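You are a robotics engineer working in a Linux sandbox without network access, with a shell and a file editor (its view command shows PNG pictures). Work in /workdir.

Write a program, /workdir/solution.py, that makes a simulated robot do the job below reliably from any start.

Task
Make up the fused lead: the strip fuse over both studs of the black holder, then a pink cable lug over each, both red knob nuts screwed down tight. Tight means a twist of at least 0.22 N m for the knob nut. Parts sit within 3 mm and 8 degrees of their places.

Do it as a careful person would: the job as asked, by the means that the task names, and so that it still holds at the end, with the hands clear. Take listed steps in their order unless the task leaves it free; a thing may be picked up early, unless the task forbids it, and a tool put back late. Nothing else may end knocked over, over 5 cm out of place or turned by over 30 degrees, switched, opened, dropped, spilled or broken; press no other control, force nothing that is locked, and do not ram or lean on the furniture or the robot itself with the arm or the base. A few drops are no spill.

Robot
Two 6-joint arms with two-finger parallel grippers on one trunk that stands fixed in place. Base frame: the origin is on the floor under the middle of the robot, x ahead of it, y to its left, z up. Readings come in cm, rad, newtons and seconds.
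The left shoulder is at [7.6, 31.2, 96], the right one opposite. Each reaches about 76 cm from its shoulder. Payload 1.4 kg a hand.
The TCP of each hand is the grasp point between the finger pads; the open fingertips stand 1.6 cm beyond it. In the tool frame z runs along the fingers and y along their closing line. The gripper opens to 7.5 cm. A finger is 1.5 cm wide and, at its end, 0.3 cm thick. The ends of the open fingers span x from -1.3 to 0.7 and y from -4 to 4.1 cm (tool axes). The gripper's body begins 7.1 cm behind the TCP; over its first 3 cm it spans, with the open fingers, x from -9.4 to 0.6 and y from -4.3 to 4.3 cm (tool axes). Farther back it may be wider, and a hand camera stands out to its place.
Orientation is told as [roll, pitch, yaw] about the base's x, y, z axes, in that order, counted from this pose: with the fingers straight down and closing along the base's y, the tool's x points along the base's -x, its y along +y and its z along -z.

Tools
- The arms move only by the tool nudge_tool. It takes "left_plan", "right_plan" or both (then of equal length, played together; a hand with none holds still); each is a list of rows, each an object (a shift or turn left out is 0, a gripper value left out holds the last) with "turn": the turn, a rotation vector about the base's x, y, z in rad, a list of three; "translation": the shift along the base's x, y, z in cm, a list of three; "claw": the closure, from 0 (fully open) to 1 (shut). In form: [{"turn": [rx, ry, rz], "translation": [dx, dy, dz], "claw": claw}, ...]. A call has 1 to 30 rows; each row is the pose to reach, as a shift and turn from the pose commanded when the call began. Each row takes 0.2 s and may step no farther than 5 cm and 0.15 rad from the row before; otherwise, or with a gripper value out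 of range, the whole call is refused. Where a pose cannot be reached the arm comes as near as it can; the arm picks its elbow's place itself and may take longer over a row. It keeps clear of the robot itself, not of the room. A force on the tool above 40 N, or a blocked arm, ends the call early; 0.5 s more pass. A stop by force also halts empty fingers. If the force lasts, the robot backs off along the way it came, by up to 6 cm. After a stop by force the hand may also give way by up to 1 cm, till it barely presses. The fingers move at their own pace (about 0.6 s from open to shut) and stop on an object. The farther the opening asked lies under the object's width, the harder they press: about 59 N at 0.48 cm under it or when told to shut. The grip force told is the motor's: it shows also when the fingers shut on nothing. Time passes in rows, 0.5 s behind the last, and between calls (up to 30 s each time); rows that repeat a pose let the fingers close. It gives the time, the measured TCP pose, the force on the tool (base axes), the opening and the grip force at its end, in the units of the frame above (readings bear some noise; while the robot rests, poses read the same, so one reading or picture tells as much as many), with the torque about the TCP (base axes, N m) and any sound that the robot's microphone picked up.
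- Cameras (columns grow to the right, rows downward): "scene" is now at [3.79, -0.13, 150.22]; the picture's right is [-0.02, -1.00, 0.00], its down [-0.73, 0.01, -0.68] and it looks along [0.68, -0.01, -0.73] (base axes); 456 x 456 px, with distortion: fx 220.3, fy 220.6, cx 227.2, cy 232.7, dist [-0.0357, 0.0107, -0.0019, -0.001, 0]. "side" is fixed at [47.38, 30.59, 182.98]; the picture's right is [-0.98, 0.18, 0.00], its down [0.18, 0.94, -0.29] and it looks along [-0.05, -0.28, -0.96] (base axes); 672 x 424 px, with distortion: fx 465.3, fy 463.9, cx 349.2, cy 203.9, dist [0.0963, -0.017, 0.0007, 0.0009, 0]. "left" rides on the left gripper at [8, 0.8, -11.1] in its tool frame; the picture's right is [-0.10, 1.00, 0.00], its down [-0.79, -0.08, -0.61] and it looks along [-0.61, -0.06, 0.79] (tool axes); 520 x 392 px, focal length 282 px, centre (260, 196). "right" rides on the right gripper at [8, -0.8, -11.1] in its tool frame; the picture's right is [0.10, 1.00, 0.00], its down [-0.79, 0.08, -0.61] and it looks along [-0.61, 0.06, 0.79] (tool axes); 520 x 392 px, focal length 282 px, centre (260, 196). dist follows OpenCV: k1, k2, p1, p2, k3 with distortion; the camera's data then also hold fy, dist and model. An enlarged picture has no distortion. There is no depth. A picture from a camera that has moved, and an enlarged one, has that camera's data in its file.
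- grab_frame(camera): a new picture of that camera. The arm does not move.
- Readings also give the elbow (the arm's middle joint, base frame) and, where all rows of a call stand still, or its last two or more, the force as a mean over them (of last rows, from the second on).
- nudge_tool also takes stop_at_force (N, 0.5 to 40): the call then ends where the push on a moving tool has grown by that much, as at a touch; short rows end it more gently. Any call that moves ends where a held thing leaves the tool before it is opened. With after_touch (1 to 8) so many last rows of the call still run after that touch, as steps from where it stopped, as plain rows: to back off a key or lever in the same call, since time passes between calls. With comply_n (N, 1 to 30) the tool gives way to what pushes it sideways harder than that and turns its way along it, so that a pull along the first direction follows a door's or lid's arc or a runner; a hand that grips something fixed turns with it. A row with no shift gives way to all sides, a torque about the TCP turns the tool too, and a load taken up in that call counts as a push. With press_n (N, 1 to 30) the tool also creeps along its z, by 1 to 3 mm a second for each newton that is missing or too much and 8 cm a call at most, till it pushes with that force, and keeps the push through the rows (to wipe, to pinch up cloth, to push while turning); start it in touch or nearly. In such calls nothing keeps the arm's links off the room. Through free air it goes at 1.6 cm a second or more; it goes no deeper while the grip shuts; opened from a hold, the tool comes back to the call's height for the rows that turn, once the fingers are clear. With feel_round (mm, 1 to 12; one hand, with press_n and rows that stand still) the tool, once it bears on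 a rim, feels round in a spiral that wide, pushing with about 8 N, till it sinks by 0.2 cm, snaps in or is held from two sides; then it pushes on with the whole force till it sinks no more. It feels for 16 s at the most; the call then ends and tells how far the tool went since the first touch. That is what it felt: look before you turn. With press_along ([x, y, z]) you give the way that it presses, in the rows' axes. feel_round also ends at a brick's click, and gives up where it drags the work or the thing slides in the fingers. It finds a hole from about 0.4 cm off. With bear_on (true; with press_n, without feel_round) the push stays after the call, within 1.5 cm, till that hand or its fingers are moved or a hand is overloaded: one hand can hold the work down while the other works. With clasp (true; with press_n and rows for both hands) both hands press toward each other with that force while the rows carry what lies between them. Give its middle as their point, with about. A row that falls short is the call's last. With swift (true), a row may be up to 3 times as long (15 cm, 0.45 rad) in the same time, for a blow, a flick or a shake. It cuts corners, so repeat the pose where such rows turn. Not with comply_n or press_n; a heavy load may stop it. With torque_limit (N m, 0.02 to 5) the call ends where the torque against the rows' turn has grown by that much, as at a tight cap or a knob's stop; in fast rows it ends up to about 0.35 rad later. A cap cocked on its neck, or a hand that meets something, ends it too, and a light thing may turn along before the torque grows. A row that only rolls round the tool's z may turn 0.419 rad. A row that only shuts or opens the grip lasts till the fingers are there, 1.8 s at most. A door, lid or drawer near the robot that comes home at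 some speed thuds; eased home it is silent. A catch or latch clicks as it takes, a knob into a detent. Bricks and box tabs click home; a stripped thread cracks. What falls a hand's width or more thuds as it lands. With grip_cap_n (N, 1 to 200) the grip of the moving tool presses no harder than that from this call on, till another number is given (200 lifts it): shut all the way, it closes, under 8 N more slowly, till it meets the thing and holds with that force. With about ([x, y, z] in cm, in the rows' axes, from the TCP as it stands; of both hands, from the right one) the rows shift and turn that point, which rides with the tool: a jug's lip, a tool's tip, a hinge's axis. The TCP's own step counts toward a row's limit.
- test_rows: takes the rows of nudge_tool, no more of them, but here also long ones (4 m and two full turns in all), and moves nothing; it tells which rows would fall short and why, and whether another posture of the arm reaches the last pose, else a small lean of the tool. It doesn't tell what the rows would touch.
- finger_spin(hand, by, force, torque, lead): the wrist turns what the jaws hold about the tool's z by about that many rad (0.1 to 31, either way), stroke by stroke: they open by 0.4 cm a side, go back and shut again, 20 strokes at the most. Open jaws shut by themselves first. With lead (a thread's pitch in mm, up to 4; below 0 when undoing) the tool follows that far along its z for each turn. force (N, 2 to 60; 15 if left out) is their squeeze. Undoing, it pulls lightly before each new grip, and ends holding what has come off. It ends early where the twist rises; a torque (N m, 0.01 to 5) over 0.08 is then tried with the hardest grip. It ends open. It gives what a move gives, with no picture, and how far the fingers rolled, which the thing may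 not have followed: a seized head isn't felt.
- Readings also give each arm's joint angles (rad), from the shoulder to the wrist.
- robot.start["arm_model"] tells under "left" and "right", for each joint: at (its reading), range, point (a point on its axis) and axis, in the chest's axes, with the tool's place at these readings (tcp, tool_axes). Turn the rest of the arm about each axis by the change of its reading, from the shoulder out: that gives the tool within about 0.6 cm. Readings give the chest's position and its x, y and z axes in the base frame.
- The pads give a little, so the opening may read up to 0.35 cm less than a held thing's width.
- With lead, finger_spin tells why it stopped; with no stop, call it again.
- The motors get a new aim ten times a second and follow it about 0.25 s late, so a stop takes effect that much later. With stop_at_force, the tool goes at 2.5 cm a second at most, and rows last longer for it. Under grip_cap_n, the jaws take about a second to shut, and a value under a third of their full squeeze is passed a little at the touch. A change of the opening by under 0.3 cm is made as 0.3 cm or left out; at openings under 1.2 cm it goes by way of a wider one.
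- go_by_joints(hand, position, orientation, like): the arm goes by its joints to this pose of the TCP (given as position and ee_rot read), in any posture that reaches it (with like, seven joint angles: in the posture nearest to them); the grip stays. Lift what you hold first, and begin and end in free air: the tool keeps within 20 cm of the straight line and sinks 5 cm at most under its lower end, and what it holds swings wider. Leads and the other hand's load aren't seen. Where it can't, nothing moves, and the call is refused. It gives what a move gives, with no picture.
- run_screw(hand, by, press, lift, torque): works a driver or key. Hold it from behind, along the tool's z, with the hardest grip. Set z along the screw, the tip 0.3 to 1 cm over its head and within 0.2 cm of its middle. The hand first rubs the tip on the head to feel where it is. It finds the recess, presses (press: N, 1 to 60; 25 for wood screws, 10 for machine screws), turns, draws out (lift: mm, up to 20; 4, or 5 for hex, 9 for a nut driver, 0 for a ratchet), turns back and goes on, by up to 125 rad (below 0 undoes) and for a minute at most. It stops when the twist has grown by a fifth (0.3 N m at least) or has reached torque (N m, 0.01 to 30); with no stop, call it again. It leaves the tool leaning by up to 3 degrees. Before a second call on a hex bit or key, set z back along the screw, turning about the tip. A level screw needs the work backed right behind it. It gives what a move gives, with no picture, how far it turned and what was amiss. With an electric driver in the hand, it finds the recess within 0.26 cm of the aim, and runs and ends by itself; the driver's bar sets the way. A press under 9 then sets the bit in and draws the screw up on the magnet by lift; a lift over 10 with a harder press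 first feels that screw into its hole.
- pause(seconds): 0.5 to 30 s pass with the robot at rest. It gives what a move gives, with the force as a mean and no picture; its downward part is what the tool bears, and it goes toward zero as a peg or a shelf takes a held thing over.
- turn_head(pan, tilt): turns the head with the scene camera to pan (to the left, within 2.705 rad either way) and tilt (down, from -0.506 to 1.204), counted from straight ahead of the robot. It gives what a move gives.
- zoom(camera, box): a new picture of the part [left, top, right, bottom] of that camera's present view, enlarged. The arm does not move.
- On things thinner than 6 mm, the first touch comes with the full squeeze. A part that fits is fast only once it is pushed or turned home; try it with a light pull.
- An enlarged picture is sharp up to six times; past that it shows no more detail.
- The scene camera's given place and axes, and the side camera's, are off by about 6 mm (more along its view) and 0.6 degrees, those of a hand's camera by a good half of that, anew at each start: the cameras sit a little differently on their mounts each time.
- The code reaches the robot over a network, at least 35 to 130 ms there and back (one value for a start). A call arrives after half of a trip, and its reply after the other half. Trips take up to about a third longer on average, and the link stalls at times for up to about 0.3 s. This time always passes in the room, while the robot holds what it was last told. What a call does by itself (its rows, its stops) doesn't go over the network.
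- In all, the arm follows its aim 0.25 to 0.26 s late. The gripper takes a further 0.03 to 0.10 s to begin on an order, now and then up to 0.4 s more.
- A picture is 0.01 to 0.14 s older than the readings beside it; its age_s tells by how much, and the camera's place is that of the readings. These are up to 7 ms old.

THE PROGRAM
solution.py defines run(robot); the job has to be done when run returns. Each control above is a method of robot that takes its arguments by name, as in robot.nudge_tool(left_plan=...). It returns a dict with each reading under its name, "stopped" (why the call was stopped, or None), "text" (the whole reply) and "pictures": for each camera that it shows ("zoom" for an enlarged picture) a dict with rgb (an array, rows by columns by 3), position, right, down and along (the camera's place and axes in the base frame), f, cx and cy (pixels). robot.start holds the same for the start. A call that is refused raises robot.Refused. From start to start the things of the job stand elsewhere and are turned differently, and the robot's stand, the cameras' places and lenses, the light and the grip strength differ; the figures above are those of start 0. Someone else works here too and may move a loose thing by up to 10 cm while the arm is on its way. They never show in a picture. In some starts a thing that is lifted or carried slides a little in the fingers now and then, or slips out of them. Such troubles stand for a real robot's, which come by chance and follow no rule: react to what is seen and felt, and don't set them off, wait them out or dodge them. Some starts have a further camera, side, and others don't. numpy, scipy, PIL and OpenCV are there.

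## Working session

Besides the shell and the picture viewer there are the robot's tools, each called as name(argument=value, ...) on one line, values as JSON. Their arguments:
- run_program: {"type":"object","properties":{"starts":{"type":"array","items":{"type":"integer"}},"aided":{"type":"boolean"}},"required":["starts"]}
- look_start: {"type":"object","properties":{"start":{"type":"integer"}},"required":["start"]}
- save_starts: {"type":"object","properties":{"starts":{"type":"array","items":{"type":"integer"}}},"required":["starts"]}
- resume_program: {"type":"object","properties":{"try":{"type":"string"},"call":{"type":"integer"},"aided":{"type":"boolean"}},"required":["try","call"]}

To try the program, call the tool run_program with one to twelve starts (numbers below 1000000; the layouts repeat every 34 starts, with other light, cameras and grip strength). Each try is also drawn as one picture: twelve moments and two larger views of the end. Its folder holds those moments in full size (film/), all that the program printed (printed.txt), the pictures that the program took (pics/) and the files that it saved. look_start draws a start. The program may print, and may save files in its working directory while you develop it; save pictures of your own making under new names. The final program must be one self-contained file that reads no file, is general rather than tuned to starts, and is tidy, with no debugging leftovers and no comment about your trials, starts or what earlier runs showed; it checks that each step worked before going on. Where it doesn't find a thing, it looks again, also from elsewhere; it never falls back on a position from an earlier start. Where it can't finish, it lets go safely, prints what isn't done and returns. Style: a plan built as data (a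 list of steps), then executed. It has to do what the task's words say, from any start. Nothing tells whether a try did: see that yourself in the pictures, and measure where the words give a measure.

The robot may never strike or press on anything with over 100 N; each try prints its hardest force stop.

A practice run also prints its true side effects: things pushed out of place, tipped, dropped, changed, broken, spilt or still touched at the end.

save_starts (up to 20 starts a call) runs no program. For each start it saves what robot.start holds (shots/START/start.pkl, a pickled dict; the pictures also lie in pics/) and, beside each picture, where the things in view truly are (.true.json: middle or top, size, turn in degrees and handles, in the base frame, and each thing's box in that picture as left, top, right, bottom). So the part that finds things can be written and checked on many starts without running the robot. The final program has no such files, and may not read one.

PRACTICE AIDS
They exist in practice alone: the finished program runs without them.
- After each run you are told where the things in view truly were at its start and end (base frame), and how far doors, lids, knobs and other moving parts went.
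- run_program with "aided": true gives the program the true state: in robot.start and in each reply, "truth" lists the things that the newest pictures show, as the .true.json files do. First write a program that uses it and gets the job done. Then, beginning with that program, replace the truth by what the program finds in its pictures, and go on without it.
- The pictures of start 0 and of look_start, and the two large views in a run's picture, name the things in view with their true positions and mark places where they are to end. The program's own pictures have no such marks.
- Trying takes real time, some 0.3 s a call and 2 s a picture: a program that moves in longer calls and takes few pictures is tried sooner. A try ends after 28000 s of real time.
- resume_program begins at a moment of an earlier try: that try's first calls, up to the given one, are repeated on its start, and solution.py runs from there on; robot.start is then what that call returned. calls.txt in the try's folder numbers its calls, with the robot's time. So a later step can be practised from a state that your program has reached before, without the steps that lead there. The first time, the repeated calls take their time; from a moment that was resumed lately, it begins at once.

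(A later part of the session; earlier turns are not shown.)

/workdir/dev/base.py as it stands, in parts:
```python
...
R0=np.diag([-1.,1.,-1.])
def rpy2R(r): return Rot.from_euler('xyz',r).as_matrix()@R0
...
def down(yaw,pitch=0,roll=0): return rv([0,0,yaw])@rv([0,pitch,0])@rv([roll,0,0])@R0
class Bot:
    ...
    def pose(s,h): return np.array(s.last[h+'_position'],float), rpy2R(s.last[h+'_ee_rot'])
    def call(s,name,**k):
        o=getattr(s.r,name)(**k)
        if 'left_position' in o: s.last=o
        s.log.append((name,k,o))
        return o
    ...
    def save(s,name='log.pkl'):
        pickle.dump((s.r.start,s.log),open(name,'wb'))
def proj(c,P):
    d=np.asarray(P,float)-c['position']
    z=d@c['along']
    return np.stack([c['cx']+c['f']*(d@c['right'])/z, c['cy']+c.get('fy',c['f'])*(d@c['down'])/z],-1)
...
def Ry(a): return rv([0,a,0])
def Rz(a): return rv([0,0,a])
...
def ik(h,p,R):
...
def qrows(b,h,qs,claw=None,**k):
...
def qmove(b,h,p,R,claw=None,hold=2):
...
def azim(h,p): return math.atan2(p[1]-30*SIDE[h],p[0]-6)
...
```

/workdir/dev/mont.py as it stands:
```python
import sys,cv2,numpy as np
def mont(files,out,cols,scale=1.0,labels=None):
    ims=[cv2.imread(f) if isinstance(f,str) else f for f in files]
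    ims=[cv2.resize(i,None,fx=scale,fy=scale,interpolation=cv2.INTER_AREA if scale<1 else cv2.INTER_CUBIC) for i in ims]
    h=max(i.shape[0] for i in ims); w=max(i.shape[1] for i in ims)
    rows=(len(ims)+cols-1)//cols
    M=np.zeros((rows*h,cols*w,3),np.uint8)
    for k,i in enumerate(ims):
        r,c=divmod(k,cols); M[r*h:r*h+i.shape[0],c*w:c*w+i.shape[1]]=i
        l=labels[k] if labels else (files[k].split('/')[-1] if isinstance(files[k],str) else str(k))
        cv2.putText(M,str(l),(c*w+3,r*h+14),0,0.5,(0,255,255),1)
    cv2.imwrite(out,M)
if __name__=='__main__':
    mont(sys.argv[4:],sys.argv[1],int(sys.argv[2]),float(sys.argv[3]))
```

View /workdir/dev/m1.png

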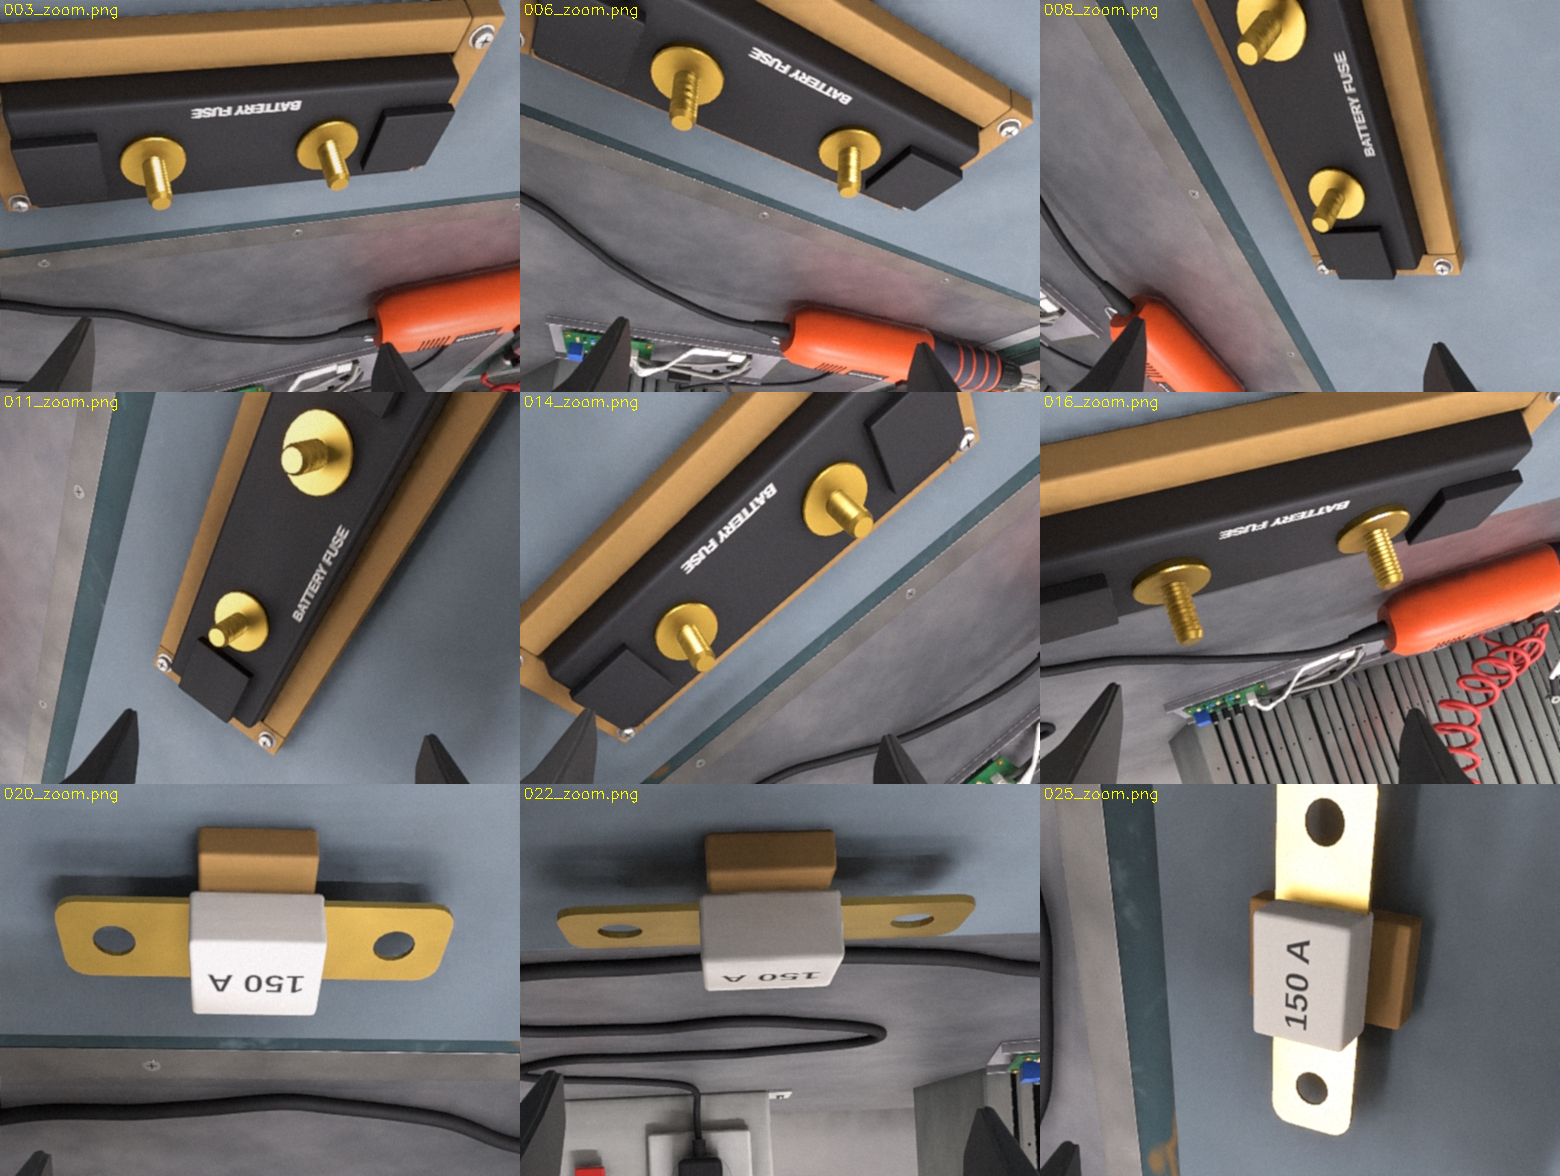

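View /workdir/dev/m2.png

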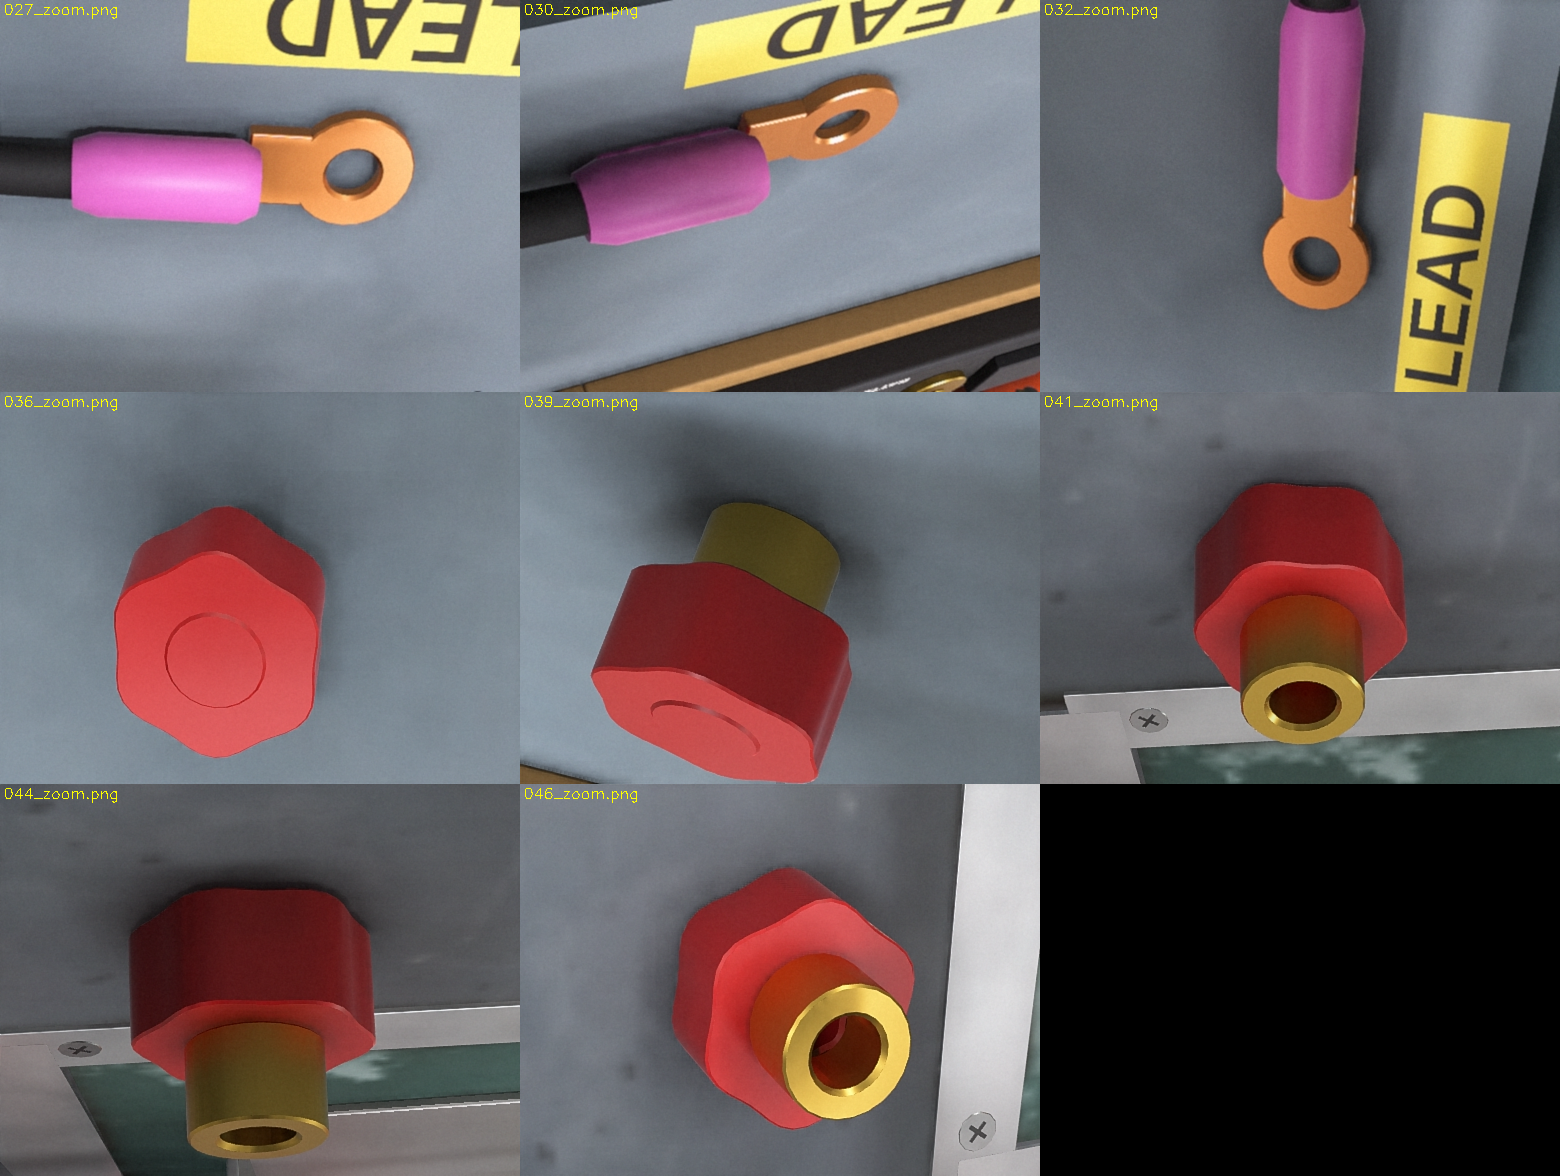

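```bash
cd /workdir/dev && cat > e4.py <<'E'
def run(robot):
    b=Bot(robot); np.set_printoptions(precision=2,suppress=True,linewidth=200)
    def cam(h):
        pm,Rm=b.pose(h); c=dict(robot.start['pictures'][h])
        p0,Ra=np.array(robot.start[h+'_position']),rpy2R(robot.start[h+'_ee_rot'])
        D=Rm@Ra.T; c['position']=pm+D@(c['position']-p0)
        for k in('right','down','along'): c[k]=D@c[k]
        return c
    def shot(h,T,half):
        u,v=proj(cam(h),T); u=np.clip(u,half,520-half); v=np.clip(v,half*.754,392-half*.754)
        b.call('zoom',camera=h,box=[int(u-half),int(v-half*.754),int(u+half),int(v+half*.754)])
    # left camera looks horizontally at the right hand
    T=np.array([36,-8,92.])
    qmove(b,'right',T,down(0.6))
    a=azim('left',T); R=Rz(a)@Ry(-0.85)@R0
    qmove(b,'left',T-R@np.array([-3,0,16.]),R,hold=4)
    print(cam('left')['position'],cam('left')['along'],a)
    for yaw,claw in [(a+math.pi/2,0),(a+math.pi/2,1),(a,1),(a,0.65)]:
        qmove(b,'right',T,down(yaw),claw=claw,hold=6)
        b.call('grab_frame',camera='left')
        shot('left',b.pose('right')[0]+[0,0,1.5],60)
        b.call('grab_frame',camera='right')
        print(b.last['right_finger_gap'],b.last['right_gripper_force'],b.pose('right')[0])
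    for claw in (0,0.3,0.5,0.7,0.83,1):
        qrows(b,'right',[ik('right',*b.cmd['right'])]*5,claw=claw)
        print(claw,b.last['right_finger_gap'],b.last['right_gripper_force'])
        b.call('zoom',camera='right',box=[130,98,390,294])
    b.save()
E
cat base.py e4.py > ../solution.py
```

```text
(no output)
```

run_program(starts=[0], aided=true)

```text
start 0: the program ran to its end; ended at 31 s after 30 calls; force stops 0; side effects: none; picture: runs/007_start0/film.png
truly, at the start (base frame, cm): strip fuse middle [54.5, -22.0, 80.9], turned -90.0 degrees; crimped ring lug middle [38.1, -7.9, 80.0], turned -91.0 degrees; crimped ring lug middle [49.1, 17.7, 80.0], turned 128.0 degrees; knob nut middle [59.8, 31.5, 79.2], turned 141.0 degrees; knob nut middle [39.0, 9.7, 80.6], turned 112.0 degrees; short power cable middle [38.0, -18.9, 79.9]; fused lead pallet middle [47.0, -3.0, 79.1], turned -90.0 degrees; short power cable middle [42.3, 26.4, 79.9]; strip fuse holder middle [52.5, -3.0, 81.3], turned -90.0 degrees
truly, at the end (base frame, cm): strip fuse middle [54.5, -22.0, 80.9], turned -90.0 degrees; crimped ring lug middle [38.1, -7.9, 80.0], turned -91.0 degrees; crimped ring lug middle [49.1, 17.7, 80.0], turned 128.0 degrees; knob nut middle [59.8, 31.5, 79.2], turned 141.0 degrees; knob nut middle [39.0, 9.7, 80.6], turned 112.0 degrees; short power cable middle [38.0, -18.9, 79.9]; fused lead pallet middle [47.0, -3.0, 79.1], turned -90.0 degrees; strip fuse holder middle [52.5, -3.0, 81.3], turned -90.0 degrees; short power cable middle [42.3, 26.4, 79.9]; electric screwdriver middle [71.5, 18.8, 80.2], turned -83.0 degrees
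truly, parts that move: direction switch slides from 0 (shut) to 9 (open) mm: 0 at the start, 0 to 0 on the way, 0 at the end
[ 19.78  14.12 101.82] [ 0.56 -0.82 -0.08] -0.9025069079643125
7.5 0.0 [35.31 -8.26 92.33]
0.0 29.1 [35.33 -8.25 92.33]
0.0 29.2 [35.74 -7.77 91.42]
2.59 0.1 [35.77 -7.77 91.48]
0 7.46 0.1
0.3 5.26 0.0
0.5 3.76 0.0
0.7 2.26 0.2
0.83 1.26 0.2
1 0.0 45.5
```

```bash
cd /workdir/dev && ls ../runs/007_start0/pics/*.png | tr '\n' ' ' | sed 's#../runs/007_start0/pics/##g'; P=../runs/007_start0/pics; L=($(ls $P/*_left.png)); Z=($(ls $P/*zoom.png)); python3 mont.py m1.png 3 1.0 ${L[1]} ${Z[0]} ${Z[1]} ${L[3]} ${Z[2]} ${Z[3]} ${Z[4]} ${Z[7]} ${Z[8]}
```

```text
000_left.png 000_right.png 000_scene.png 000_side.png 005_left.png 006_zoom.png 007_right.png 009_left.png 011_zoom.png 012_right.png 014_left.png 015_zoom.png 016_right.png 019_left.png 020_zoom.png 021_right.png 023_zoom.png 026_zoom.png 028_zoom.png 030_zoom.png 033_zoom.png 035_zoom.png 
```

View /workdir/dev/m1.png

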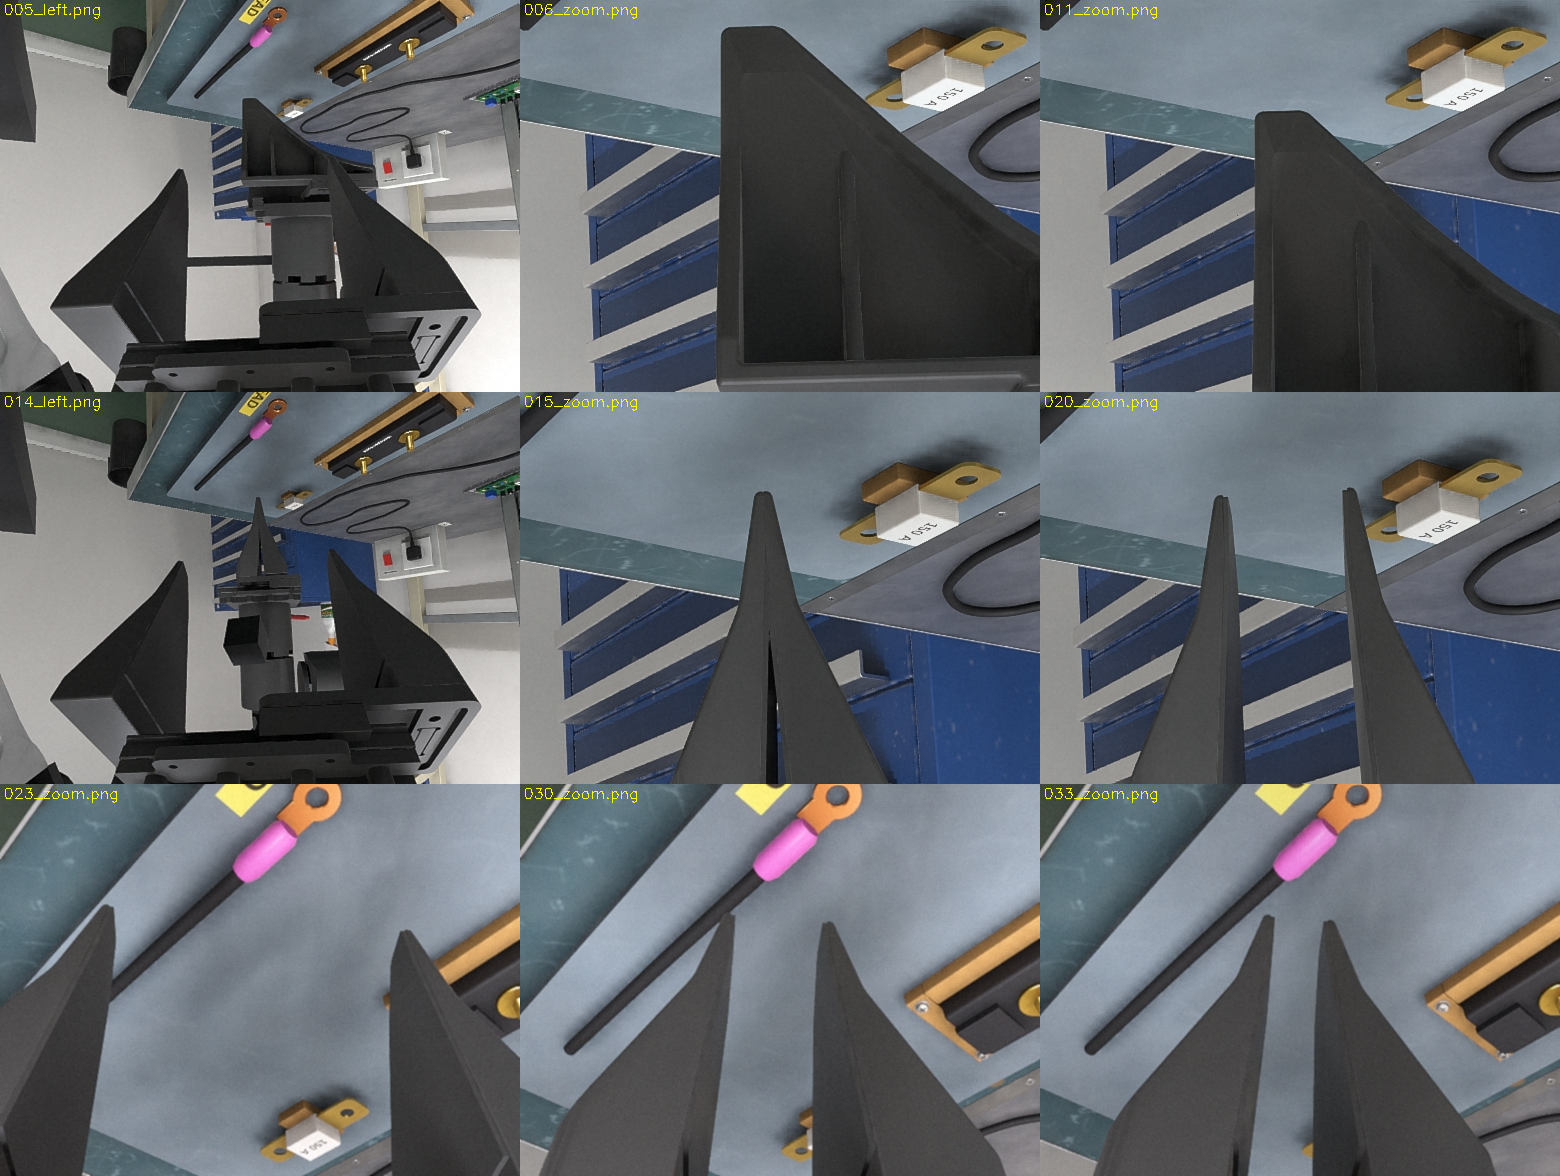

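```bash
mkdir -p /workdir/src && cd /workdir/src && cat > 00_head.py <<'E'
"""Makes up the fused lead: strip fuse, two cable lugs, two knob nuts.

Lengths are in cm, angles in rad; poses are 4 x 4 matrices in the base frame.
"""
import itertools
import math
from dataclasses import dataclass, field

import cv2
import numpy as np
from scipy.spatial import ConvexHull
from scipy.spatial.transform import Rotation

E
cat > 10_geometry.py <<'E'
# ---------------------------------------------------------------- geometry

X, Y, Z = np.eye(3)
DEG = math.pi / 180


def unit(v):
    v = np.asarray(v, float)
    return v / np.maximum(np.linalg.norm(v, axis=-1, keepdims=True), 1e-12)


def norm(v):
    return float(np.linalg.norm(v))


def wrap(angle, period=2 * math.pi):
    return (angle + period / 2) % period - period / 2


def angle_between(a, b):
    return math.acos(max(-1.0, min(1.0, float(unit(a) @ unit(b)))))


def rot(vector):
    """Rotation matrix of a rotation vector."""
    return cv2.Rodrigues(np.asarray(vector, float))[0]


def rotvec(R):
    return Rotation.from_matrix(R[:3, :3]).as_rotvec()


def pose(R=None, t=(0, 0, 0)):
    T = np.eye(4)
    if R is not None:
        T[:3, :3] = R
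    T[:3, 3] = t
    return T


def shift(t):
    return pose(None, t)


def turn(vector, about=(0, 0, 0)):
    """The motion that turns by a rotation vector about a point."""
    R = rot(vector)
    return pose(R, np.asarray(about) - R @ about)


def inv(T):
    return pose(T[:3, :3].T, -T[:3, :3].T @ T[:3, 3])


def apply(T, points):
    return np.asarray(points, float) @ T[:3, :3].T + T[:3, 3]


def blend(A, B, share):
    """The pose so far along the straight way from A to B."""
    w = rotvec(B[:3, :3] @ A[:3, :3].T)
    return pose(rot(w * share) @ A[:3, :3], A[:3, 3] + (B[:3, 3] - A[:3, 3]) * share)


def gap_between(A, B):
    """Distance and angle between two poses."""
    return norm(A[:3, 3] - B[:3, 3]), norm(rotvec(A[:3, :3] @ B[:3, :3].T))


def heading(v):
    return math.atan2(v[1], v[0])


def tilt_of(T):
    return angle_between(T[:3, 2], Z)


def swing(a, b):
    """The shortest rotation vector that takes direction a to b."""
    return unit(np.cross(a, b)) * angle_between(a, b)


E
cat > 20_shapes.py <<'E'
# ---------------------------------------------------------------- shapes

ANY, RED, PINK, WARM, DARK, LIGHT = range(6)    # what tells a surface from its background


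class Block:
    """A convex solid that hides what is behind it, with holes along its z."""

    def __init__(self, points, holes=(), inset=0.03):
        self.points = np.asarray(points, float).reshape(-1, 3)
        planes = ConvexHull(self.points).equations
        self.planes = planes[np.unique(planes.round(4), axis=0, return_index=True)[1]]
        self.holes, self.inset = holes, inset

    def hides(self, points, eye):
        normals, offsets = self.planes[:, :3], self.planes[:, 3] + self.inset
        rays = eye - points
        height, rate = points @ normals.T + offsets, rays @ normals.T
        t = -height / np.where(np.abs(rate) < 1e-9, 1e-9, rate)
        enter = np.where(rate < 0, t, 0).max(1).clip(0)
        leave = np.where(rate >= 0, t, 1).min(1).clip(None, 1)
        hidden = enter < leave
        for x, y, radius in self.holes:
            through = [np.hypot(*(points[:, :2] + rays[:, :2] * s[:, None] - (x, y)).T) < radius + self.inset
                       for s in (enter, leave)]
            hidden &= ~(through[0] & through[1])
        return hidden


class Shape:
    """The edges of a thing, as samples with the normals of the two faces that meet there."""

    def __init__(self):
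        self.samples = np.zeros((0, 15))
        self.blocks = []

    def edges(self, rings, cue=ANY, hole=False, creases=True, step=0.2, skip=()):
        """Adds the surface that joins the rings; skip names rings whose edges do not show."""
        rings = np.asarray(rings, float)
        ahead = np.roll(rings, -1, 1)
        side = unit(np.cross(ahead[1:] - rings[:-1], rings[1:] - ahead[:-1]))
        if np.sum(side[0] * (rings[0] - rings[0].mean(0))) * (-1 if hole else 1) < 0:
            side = -side
        cap = np.broadcast_to(unit(np.cross(rings[0], ahead[0]).sum(0)), rings[:1].shape)
        cap = cap * np.sign(cap[0, 0] @ (rings[-1].mean(0) - rings[0].mean(0)))
        faces = np.concatenate([-cap, side, cap])
        shown = [i for i in range(len(rings)) if i not in skip]
        lines = np.concatenate([
            np.concatenate([rings, ahead, faces[:-1], faces[1:]], -1)[shown].reshape(-1, 12),
            np.concatenate([rings[:-1], rings[1:], np.roll(side, 1, 1), side], -1).reshape(-1, 12)])
        rows = []
        for a, b, n1, n2 in lines.reshape(-1, 4, 3):
            count = max(1, round(norm(b - a) / step))
            crease = creases and n1 @ n2 < 0.6
            rows += [[*(a + (b - a) * (i + 0.5) / count), *((b - a) / count), *n1, *n2, crease, cue, hole]
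                     for i in range(count)]
        self.samples = np.concatenate([self.samples, rows])
        return self

    def block(self, points, holes=(), inset=0.03):
        self.blocks.append(Block(points, holes, inset))
        return self

    def solid(self, rings, cue=ANY, holes=(), **how):
        return self.edges(rings, cue, **how).block(rings, holes)

    def hides(self, T, points, eye):
        back = inv(T)
        points, eye = apply(back, points), apply(back, eye)
        hidden = np.zeros(len(points), bool)
        for block in self.blocks:
            hidden |= block.hides(points, eye)
        return hidden


def circle(radius, x=0.0, y=0.0, n=32):
    a = np.arange(n) * 2 * math.pi / n
    return np.c_[x + radius * np.cos(a), y + radius * np.sin(a)]


def rectangle(x0, x1, y0, y1, corner=0.0):
    if not corner:
        return np.array([(x1, y1), (x0, y1), (x0, y0), (x1, y0)], float)
    middles = rectangle(x0 + corner, x1 - corner, y0 + corner, y1 - corner)
    return np.array([m + corner * np.array([math.cos(a), math.sin(a)]) for k, m in enumerate(middles)
                     for a in (k + np.linspace(0, 1, 5)) * math.pi / 2])


def at_height(outline, z):
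    return np.c_[outline, np.full(len(outline), z)]


def prism(outline, z0, z1):
    return np.array([at_height(outline, z0), at_height(outline, z1)])


def lathe(profile, x=0.0, y=0.0, n=32):
    return np.array([at_height(circle(r, x, y, n), z) for r, z in profile])


E
cat > 30_vision.py <<'E'
# ---------------------------------------------------------------- fitting shapes to pictures

class View:
    """A picture without distortion, and the pose of its camera."""

    def __init__(self, picture, camera):
        self.camera, self.eye = camera, camera[:3, 3]
        self.f, self.middle = picture["f"], np.array([picture["cx"], picture["cy"]]) - 0.5
        self.rgb = np.asarray(picture["rgb"], np.uint8)
        self.size = np.array(self.rgb.shape[1::-1])
        smooth = cv2.GaussianBlur(self.rgb.astype(np.float32) / 255, (0, 0), 0.8)
        self.lab = cv2.cvtColor(smooth, cv2.COLOR_RGB2Lab)
        self.cover = []    # (shape, pose) of what may hide other things

    def project(self, points):
        local = (np.asarray(points, float) - self.eye) @ self.camera[:3, :3]
        return self.middle + self.f * local[..., :2] / np.maximum(local[..., 2:], 0.1)

    def ray(self, pixels):
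        flat = (np.asarray(pixels, float) - self.middle) / self.f
        return unit(np.concatenate([flat, np.ones_like(flat[..., :1])], -1) @ self.camera[:3, :3].T)

    def on_level(self, pixels, z):
        ray = self.ray(pixels)
        return self.eye + ray * ((z - self.eye[2]) / np.minimum(ray[..., 2:], -0.02))

    def scale(self, point):
        """Pixels for each cm at a point."""
        return self.f / max(1.0, (point - self.eye) @ self.camera[:3, 2])

    def inside(self, pixels, border=3):
        return np.all((pixels > border) & (pixels < self.size - border), -1)

    def colours(self, pixels):
        pixels = pixels.astype(np.float32).reshape(len(pixels), -1, 2)
        return cv2.remap(self.lab, pixels, None, cv2.INTER_LINEAR, borderMode=cv2.BORDER_REPLICATE)


# The change of L, a and b on going from the background into a surface.
CUES = np.array([(0, 0, 0), (0, 0.9, 0.4), (0, 0.9, -0.4), (0, 0.2, 1.0), (-0.7, 0, 0), (0.7, 0, 0)])


def contour(shape, T, view):
    """The samples that show: indices, points, pixels, outward normals, lengths in pixels, cues."""
    s = shape.samples
    sight = apply(inv(T), view.eye) - s[:, :3]
    first, second = np.sum(sight * s[:, 6:9], 1) > 0, np.sum(sight * s[:, 9:12], 1) > 0
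    rim = first != second
    index = np.flatnonzero(rim | (first & second & (s[:, 12] > 0)))
    points = apply(T, s[index, :3])
    shown = view.inside(view.project(points))
    for other, where in [(shape, T)] + view.cover:
        shown[shown] = ~other.hides(where, points[shown], view.eye)
    index, points = index[shown], points[shown]
    s, pixels = s[index], view.project(points)
    along = view.project(points + s[:, 3:6] @ T[:3, :3].T) - pixels
    normals = unit(along) @ np.array([[0, 1], [-1, 0]])
    out = view.project(points + 0.01 * (s[:, 6:9] + s[:, 9:12]) @ T[:3, :3].T) - pixels
    normals *= np.where(np.sum(out * normals, 1) < 0, -1, 1)[:, None]
    cues = np.where(rim[index], s[:, 13], ANY).astype(int)
    return index, points, pixels, normals, np.linalg.norm(along, axis=1), cues


def find_edges(view, pixels, normals, cues, spread):
    """For each sample the offset of the likeliest edge along its normal, and the trust in it."""
    step = max(0.5, spread / 4)
    offsets = np.arange(-12, 13) * step
    lab = view.colours(pixels[:, None] + offsets[None, :, None] * normals[:, None])
    change = (lab[:, :-2] - lab[:, 2:]) / min(1.0, step) ** 0.7
    any_change = np.linalg.norm(change * (0.6, 1, 1), axis=2)
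    cued = np.sum(change * CUES[cues][:, None], 2).clip(0)
    trust_any = np.array([0.7, 0.15, 0.15, 0.6, 0.4, 0.6])[cues][:, None]
    strength = np.maximum(any_change * trust_any, cued)
    mid, before, after = strength[:, 1:-1], strength[:, :-2], strength[:, 2:]
    peak = (mid > before) & (mid >= after)
    where = offsets[2:-2] + step * np.where(peak, 0.5 * (after - before) / (2 * mid - before - after + 1e-6), 0)
    score = peak * mid ** 2 / (mid ** 2 + 16) * (mid / (mid + 15) + 0.5) / 1.2 * np.exp(-0.5 * (where / spread) ** 2)
    best = score.argmax(1)[:, None]
    return np.take_along_axis(where, best, 1)[:, 0], np.take_along_axis(score, best, 1)[:, 0]


@dataclass
class Fit:
    pose: np.ndarray
    match: float    # the share of the visible outline that lies on edges of the picture
    shown: float    # the length of the visible outline, cm


def fit_shape(shape, start, views, reach=0.4, play=(1, 1, 1, 0.3, 0.3, 0.3), prior=None):
    """Moves a shape till its edges lie on those of the pictures.

    reach is how far off the start may be; play says how far the shape is likely to be
    shifted along and turned about the base's axes from the prior pose.
    """
    T, prior = start.copy(), start if prior is None else prior
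    stiffness = 1 / np.square(play)
    spreads = [reach]
    while spreads[-1] * max(v.scale(T[:3, 3]) for v in views) > 1.5:
        spreads.append(spreads[-1] * 0.78)
    for spread in spreads + spreads[-1:] * 3:
        away = np.r_[T[:3, 3] - prior[:3, 3], rotvec(T[:3, :3] @ prior[:3, :3].T)]
        H, g, matched, shown = np.diag(stiffness), -stiffness * away, 0.0, 1e-6
        for view in views:
            _, points, pixels, normals, lengths, cues = contour(shape, T, view)
            if len(points) < 4:
                continue
            scale = view.scale(T[:3, 3])
            sigma = max(1.5, spread * scale)
            offsets, trust = find_edges(view, pixels, normals, cues, sigma)
            local = (points - view.eye) @ view.camera[:3, :3]
            push = np.c_[normals, -np.sum(normals * local[:, :2], 1) / local[:, 2]] * view.f / local[:, 2:]
            push = push @ view.camera[:3, :3].T
            J = np.c_[push, np.cross(points - T[:3, 3], push)]
            weight = trust * lengths / (3 * sigma ** 2)
            H, g = H + (J.T * weight) @ J, g + (J.T * weight) @ offsets
            matched, shown = matched + trust @ lengths / scale, shown + lengths.sum() / scale
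        step = np.linalg.solve(H, g)
        T = shift(step[:3]) @ turn(step[3:], T[:3, 3]) @ T
    return Fit(T, matched / shown, shown)


E
cd ../dev && cat > vlib.py <<'E'
import glob,pickle,json,sys,time,os
for f in sorted(glob.glob('/workdir/src/[0-8]*.py')): exec(compile(open(f).read(),f,'exec'))
from mont import mont
np.set_printoptions(precision=3,suppress=True,linewidth=200)
def cam_of(p):
    R=np.c_[p['right'],p['down'],p['along']]; u,_,vt=np.linalg.svd(R); return pose(u@vt,p['position'])
def mkview(p): return View(p,cam_of(p))
def draw(view,items,k=1):
    im=cv2.resize(view.rgb[...,::-1].copy(),None,fx=k,fy=k,interpolation=cv2.INTER_CUBIC)
    for sh,T,*c in items:
        _,_,px,n,l,cues=contour(sh,T,view)
        for p in px: cv2.circle(im,tuple(int(round(v*16)) for v in (p+0.5)*k-0.5),10,c[0] if c else (0,255,0),-1,cv2.LINE_AA,4)
    return im
E
cat > shapes_p.py <<'E'
from vlib import *
HP=dict(fx=3.4,fy=8.45,fh=0.9,bx=2.2,by=7.3,bh=1.8,rb=0.25,sy=3.05,pr=1.05,ph=2.0,sr=0.38,sh=3.9,ch=0.08,kx=1.2,k0=4.7,k1=7.3,kh=2.2,ix=2.25,iy=7.35)
def holder(p):
    s=Shape()
    s.solid(prism(rectangle(-p['fx'],p['fx'],-p['fy'],p['fy']),0,p['fh']),WARM,step=0.4)
    s.edges(prism(rectangle(-p['ix'],p['ix'],-p['iy'],p['iy']),0,p['fh']),ANY,hole=True,step=0.4,skip=(0,))
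    o=lambda d,z: at_height(rectangle(-p['bx']+d,p['bx']-d,-p['by']+d,p['by']-d),z)
    s.solid([o(0,0),o(0,p['bh']-p['rb']),o(p['rb']*.3,p['bh']-p['rb']*.3),o(p['rb'],p['bh'])],DARK,creases=False,step=0.4)
    for k in(-1,1):
        s.solid(lathe([(p['pr'],p['bh']),(p['pr'],p['ph'])],0,k*p['sy']),WARM,creases=False)
        s.solid(lathe([(p['sr'],p['ph']),(p['sr'],p['sh']-p['ch']),(p['sr']-p['ch'],p['sh'])],0,k*p['sy'],24),WARM,creases=False,skip=(0,))
        s.solid(prism(rectangle(-p['kx'],p['kx'],*sorted([k*p['k0'],k*p['k1']])),p['bh'],p['kh']),DARK,creases=False,step=0.4,skip=(0,))
    return s
FP=dict(l=4.2,w=1.0,c=0.4,t0=0.0,t1=0.15,hy=3.0,hr=0.45,bx=1.15,by=1.3,b0=-0.15,b1=1.25,rb=0.1)
def fuse(p):
    s=Shape(); holes=[(0,k*p['hy'],p['hr']) for k in(-1,1)]
    s.solid(prism(rectangle(-p['w'],p['w'],-p['l'],p['l'],p['c']),p['t0'],p['t1']),WARM,holes,creases=False)
    for x,y,r in holes: s.edges(lathe([(r,p['t0']),(r,p['t1'])],x,y,24),WARM,hole=True,creases=False)
    o=lambda d,z: at_height(rectangle(-p['bx']+d,p['bx']-d,-p['by']+d,p['by']-d),z)
    s.solid([o(0,p['b0']),o(0,p['b1']-p['rb']),o(p['rb'],p['b1'])],LIGHT,creases=False)
    return s
LP=dict(R=1.0,r=0.45,t=0.22,w=0.65,s0=1.7,s1=4.5,sr=0.66,sz=0.66,tp=0.35,re=0.55,rf=0.55)
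def lug(p):
    s=Shape(); a0=math.asin(p['w']/p['R']); a=np.linspace(a0,2*math.pi-a0,28)
    out=np.r_[np.c_[np.cos(a),np.sin(a)]*p['R'],[(p['s0']+.1,-p['w']),(p['s0']+.1,p['w'])]]
    s.edges(prism(out,0,p['t']),WARM,creases=False).block(lathe([(p['R'],0),(p['R'],p['t'])]),[(0,0,p['r'])])
    s.block(prism(rectangle(0.6,p['s0']+.1,-p['w'],p['w']),0,p['t']))
    s.edges(lathe([(p['r'],0),(p['r'],p['t'])],n=24),WARM,hole=True,creases=False)
    sl=lathe([(p['rf'],p['s0']),(p['sr'],p['s0']+p['tp']),(p['sr'],p['s1']-p['tp']),(p['re'],p['s1'])])[...,[2,0,1]]+[0,0,p['sz']]
    s.solid(sl,PINK,creases=False)
    s.block(lathe([(.46,p['s1']),(.46,p['s1']+3)],n=12)[...,[2,0,1]]+[0,0,p['sz']])
    return s
NP=dict(R=1.35,A=0.1,A2=0.0,k0=1.1,k1=2.4,sr=0.8,br=0.45,ch=0.06,dr=0.6)
def nut(p):
    s=Shape(); a=np.arange(60)*2*math.pi/60; r=p['R']+p['A']*np.cos(6*a)+p['A2']*np.cos(12*a)
    out=np.c_[r*np.cos(a),r*np.sin(a)]
    s.edges(prism(out,p['k0'],p['k1']),RED).block(prism(out[::10]*.98,p['k0'],p['k1']))
    s.solid(lathe([(p['sr']-p['ch'],0),(p['sr'],p['ch']),(p['sr'],p['k0'])]),WARM,creases=False,skip=(2,))
    s.edges(lathe([(p['br'],0),(p['br'],p['k0'])],n=24),ANY,hole=True,skip=(1,))
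    s.edges(lathe([(p['dr'],p['k1']-.3),(p['dr'],p['k1'])],n=24),ANY,hole=True,skip=(0,))
    return s
def multi(shape,T0,view,play,n=3,d=0.5,reach=0.3):
    best=None
    for i in range(-n,n+1):
        for j in range(-n,n+1):
            S=shift(view.camera[:3,0]*i*d+view.camera[:3,1]*j*d)@T0
            _,_,px,nn,l,c=contour(shape,S,view)
            if len(px)<10: continue
            sc=find_edges(view,px,nn,c,reach*view.scale(S[:3,3])*.6)[1]@l/l.sum()
            best=(best or [])+[(sc,S)]
    best.sort(key=lambda a:-a[0])
    return max((fit_shape(shape,S,[view],reach,play,T0) for _,S in best[:6]),key=lambda f:f.match)
def calib(maker,P,free,obs,iters=8,spread=3):
    P=dict(P)
    for it in range(iters):
        sh=maker(P); ds=[]
        for k in free:
            Q=dict(P); Q[k]+=1e-4; s2=maker(Q).samples
            ds.append((s2[:,:3]-sh.samples[:,:3])/1e-4 if s2.shape==sh.samples.shape else np.zeros((len(sh.samples),3)))
        ds=np.array(ds); n=len(free); N=n+6*len(obs); H=np.eye(N)*20; g=np.zeros(N)
        sg=max(1.5,spread*.8**it)
        for i,(v,T) in enumerate(obs):
            idx,pts,px,nn,l,c=contour(sh,T,v); off,tr=find_edges(v,px,nn,c,sg)
            loc=(pts-v.eye)@v.camera[:3,:3]
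            push=(np.c_[nn,-np.sum(nn*loc[:,:2],1)/loc[:,2]]*v.f/loc[:,2:])@v.camera[:3,:3].T
            J=np.zeros((len(idx),N)); J[:,n+6*i:n+6*i+6]=np.c_[push,np.cross(pts-T[:3,3],push)]
            J[:,:n]=np.einsum('kij,ij->ik',ds[:,idx]@T[:3,:3].T,push)
            w=tr*l/(3*sg**2); H+=(J.T*w)@J; g+=(J.T*w)@off
        x=np.linalg.solve(H,g)
        for k,d in zip(free,x): P[k]+=d
        obs=[(v,shift(x[n+6*i:n+6*i+3])@turn(x[n+6*i+3:n+6*i+6],T[:3,3])@T) for i,(v,T) in enumerate(obs)]
    return P,obs
def zooms(run):
    st,log=pickle.load(open(f'/workdir/runs/{run}/log.pkl','rb'))
    return [mkview(o['pictures']['zoom']) for n,k,o in log if n=='zoom']
E
cat > c1.py <<'E'
from shapes_p import *
V=zooms('006_start0'); ims=[]
def job(maker,P,T0,vs,free,play=(.5,.5,.5,.08,.08,.08)):
    sh=maker(P); obs=[]
    for v,T in zip(vs,T0):
        t=time.time(); f=multi(sh,T,v,play); obs.append((v,f.pose)); print(round(f.match,2),round(time.time()-t,2),end=' ')
    for _ in range(3): P,obs=calib(maker,P,free,obs,spread=8)
    print({k:round(float(v),3) for k,v in P.items()}); sh=maker(P)
    for (v,T),T1 in zip(obs,T0):
        f=fit_shape(sh,T,[v],0.03); print('  ',round(f.match,2),T[:3,3]-T1[:3,3],rotvec(T[:3,:3]@T1[:3,:3].T)/DEG); ims.append(draw(v,[(sh,T)]))
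job(holder,HP,[shift([52.5,-3,79.4])]*6,V[:6],[k for k in HP if k not in('sy','ch')])
job(fuse,FP,[shift([54.5,-22,80.35])]*3,V[6:9],[k for k in FP if k not in('l','t0')])
job(lug,LP,[pose(rot(Z*-91*DEG),[38.13,-6.15,79.4])]*3,V[9:12],[k for k in LP if k not in('R',)])
job(nut,NP,[pose(rot(Z*112*DEG),[39,9.7,79.4])]*2+[pose(rot(Z*141*DEG)@rot(X*math.pi),[59.8,31.5,80.4])]*3,V[12:],[k for k in NP if k not in('k1',)],(.5,.5,.5,.08,.08,.5))
mont(ims[:9],'m1.png',3); mont(ims[9:],'m2.png',3)
E
python3 c1.py
```

```text
0.42 0.27 0.38 0.31 0.45 0.26 0.44 0.28 0.42 0.33 0.38 0.28 {'fx': 3.424, 'fy': 8.521, 'fh': 0.787, 'bx': 2.25, 'by': 7.3, 'bh': 2.143, 'rb': 0.697, 'sy': 3.05, 'pr': 1.094, 'ph': 2.246, 'sr': 0.386, 'sh': 3.829, 'ch': 0.08, 'kx': 1.619, 'k0': 4.733, 'k1': 7.323, 'kh': 2.296, 'ix': 2.232, 'iy': 7.364}
   0.61 [-0.291 -0.43  -0.466] [0.723 3.299 3.274]
   0.6 [-0.15  -0.327 -0.542] [0.378 2.453 3.566]
   0.64 [-0.086 -0.196 -0.575] [0.14  3.103 3.206]
   0.51 [-0.097  0.108 -0.746] [0.381 3.34  3.037]
   0.67 [-0.487 -0.396 -0.176] [1.467 2.962 2.941]
   0.53 [-0.12  -0.408 -0.545] [-0.503  2.912  3.524]
0.52 0.12 0.48 0.12 0.54 0.11 {'l': 4.2, 'w': 1.089, 'c': 0.532, 't0': 0.0, 't1': 0.136, 'hy': 3.061, 'hr': 0.462, 'bx': 1.15, 'by': 1.387, 'b0': -0.115, 'b1': 1.168, 'rb': 0.066}
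   0.71 [-0.104 -0.149 -0.412] [1.144 1.042 2.984]
   0.63 [ 0.19  -0.226 -0.747] [-0.196  1.558  3.423]
   0.62 [ 0.153  0.39  -0.97 ] [2.238 1.122 3.519]
0.67 0.14 0.57 0.14 0.69 0.13 {'R': 1.0, 'r': 0.459, 't': 0.247, 'w': 0.65, 's0': 1.606, 's1': 4.571, 'sr': 0.662, 'sz': 0.618, 'tp': 0.364, 're': 0.494, 'rf': 0.517}
   0.74 [-0.282 -0.205 -0.062] [2.492 3.24  3.114]
   0.64 [-0.242 -0.43  -0.526] [-0.294  2.774  1.857]
   0.7 [-0.245  0.021 -0.682] [1.527 3.244 2.841]
0.45 0.11 0.36 0.11 0.44 0.12 0.4 0.12 0.47 0.15 {'R': 1.359, 'A': 0.068, 'A2': -0.0, 'k0': 1.116, 'k1': 2.4, 'sr': 0.817, 'br': 0.44, 'ch': -0.023, 'dr': 0.653}
   0.66 [ 0.453 -0.591 -0.229] [-0.229 -1.514 -1.538]
   0.56 [ 0.525 -0.523  0.426] [ 0.363 -2.184 -0.5  ]
   0.66 [ 0.604 -0.105  0.067] [ 1.781 -1.606 -0.88 ]
   0.52 [ 0.503 -0.204  0.472] [ 1.915 -1.821 -0.615]
   0.7 [ 0.19  -0.467  0.101] [ 1.063 -1.638 -1.082]
```

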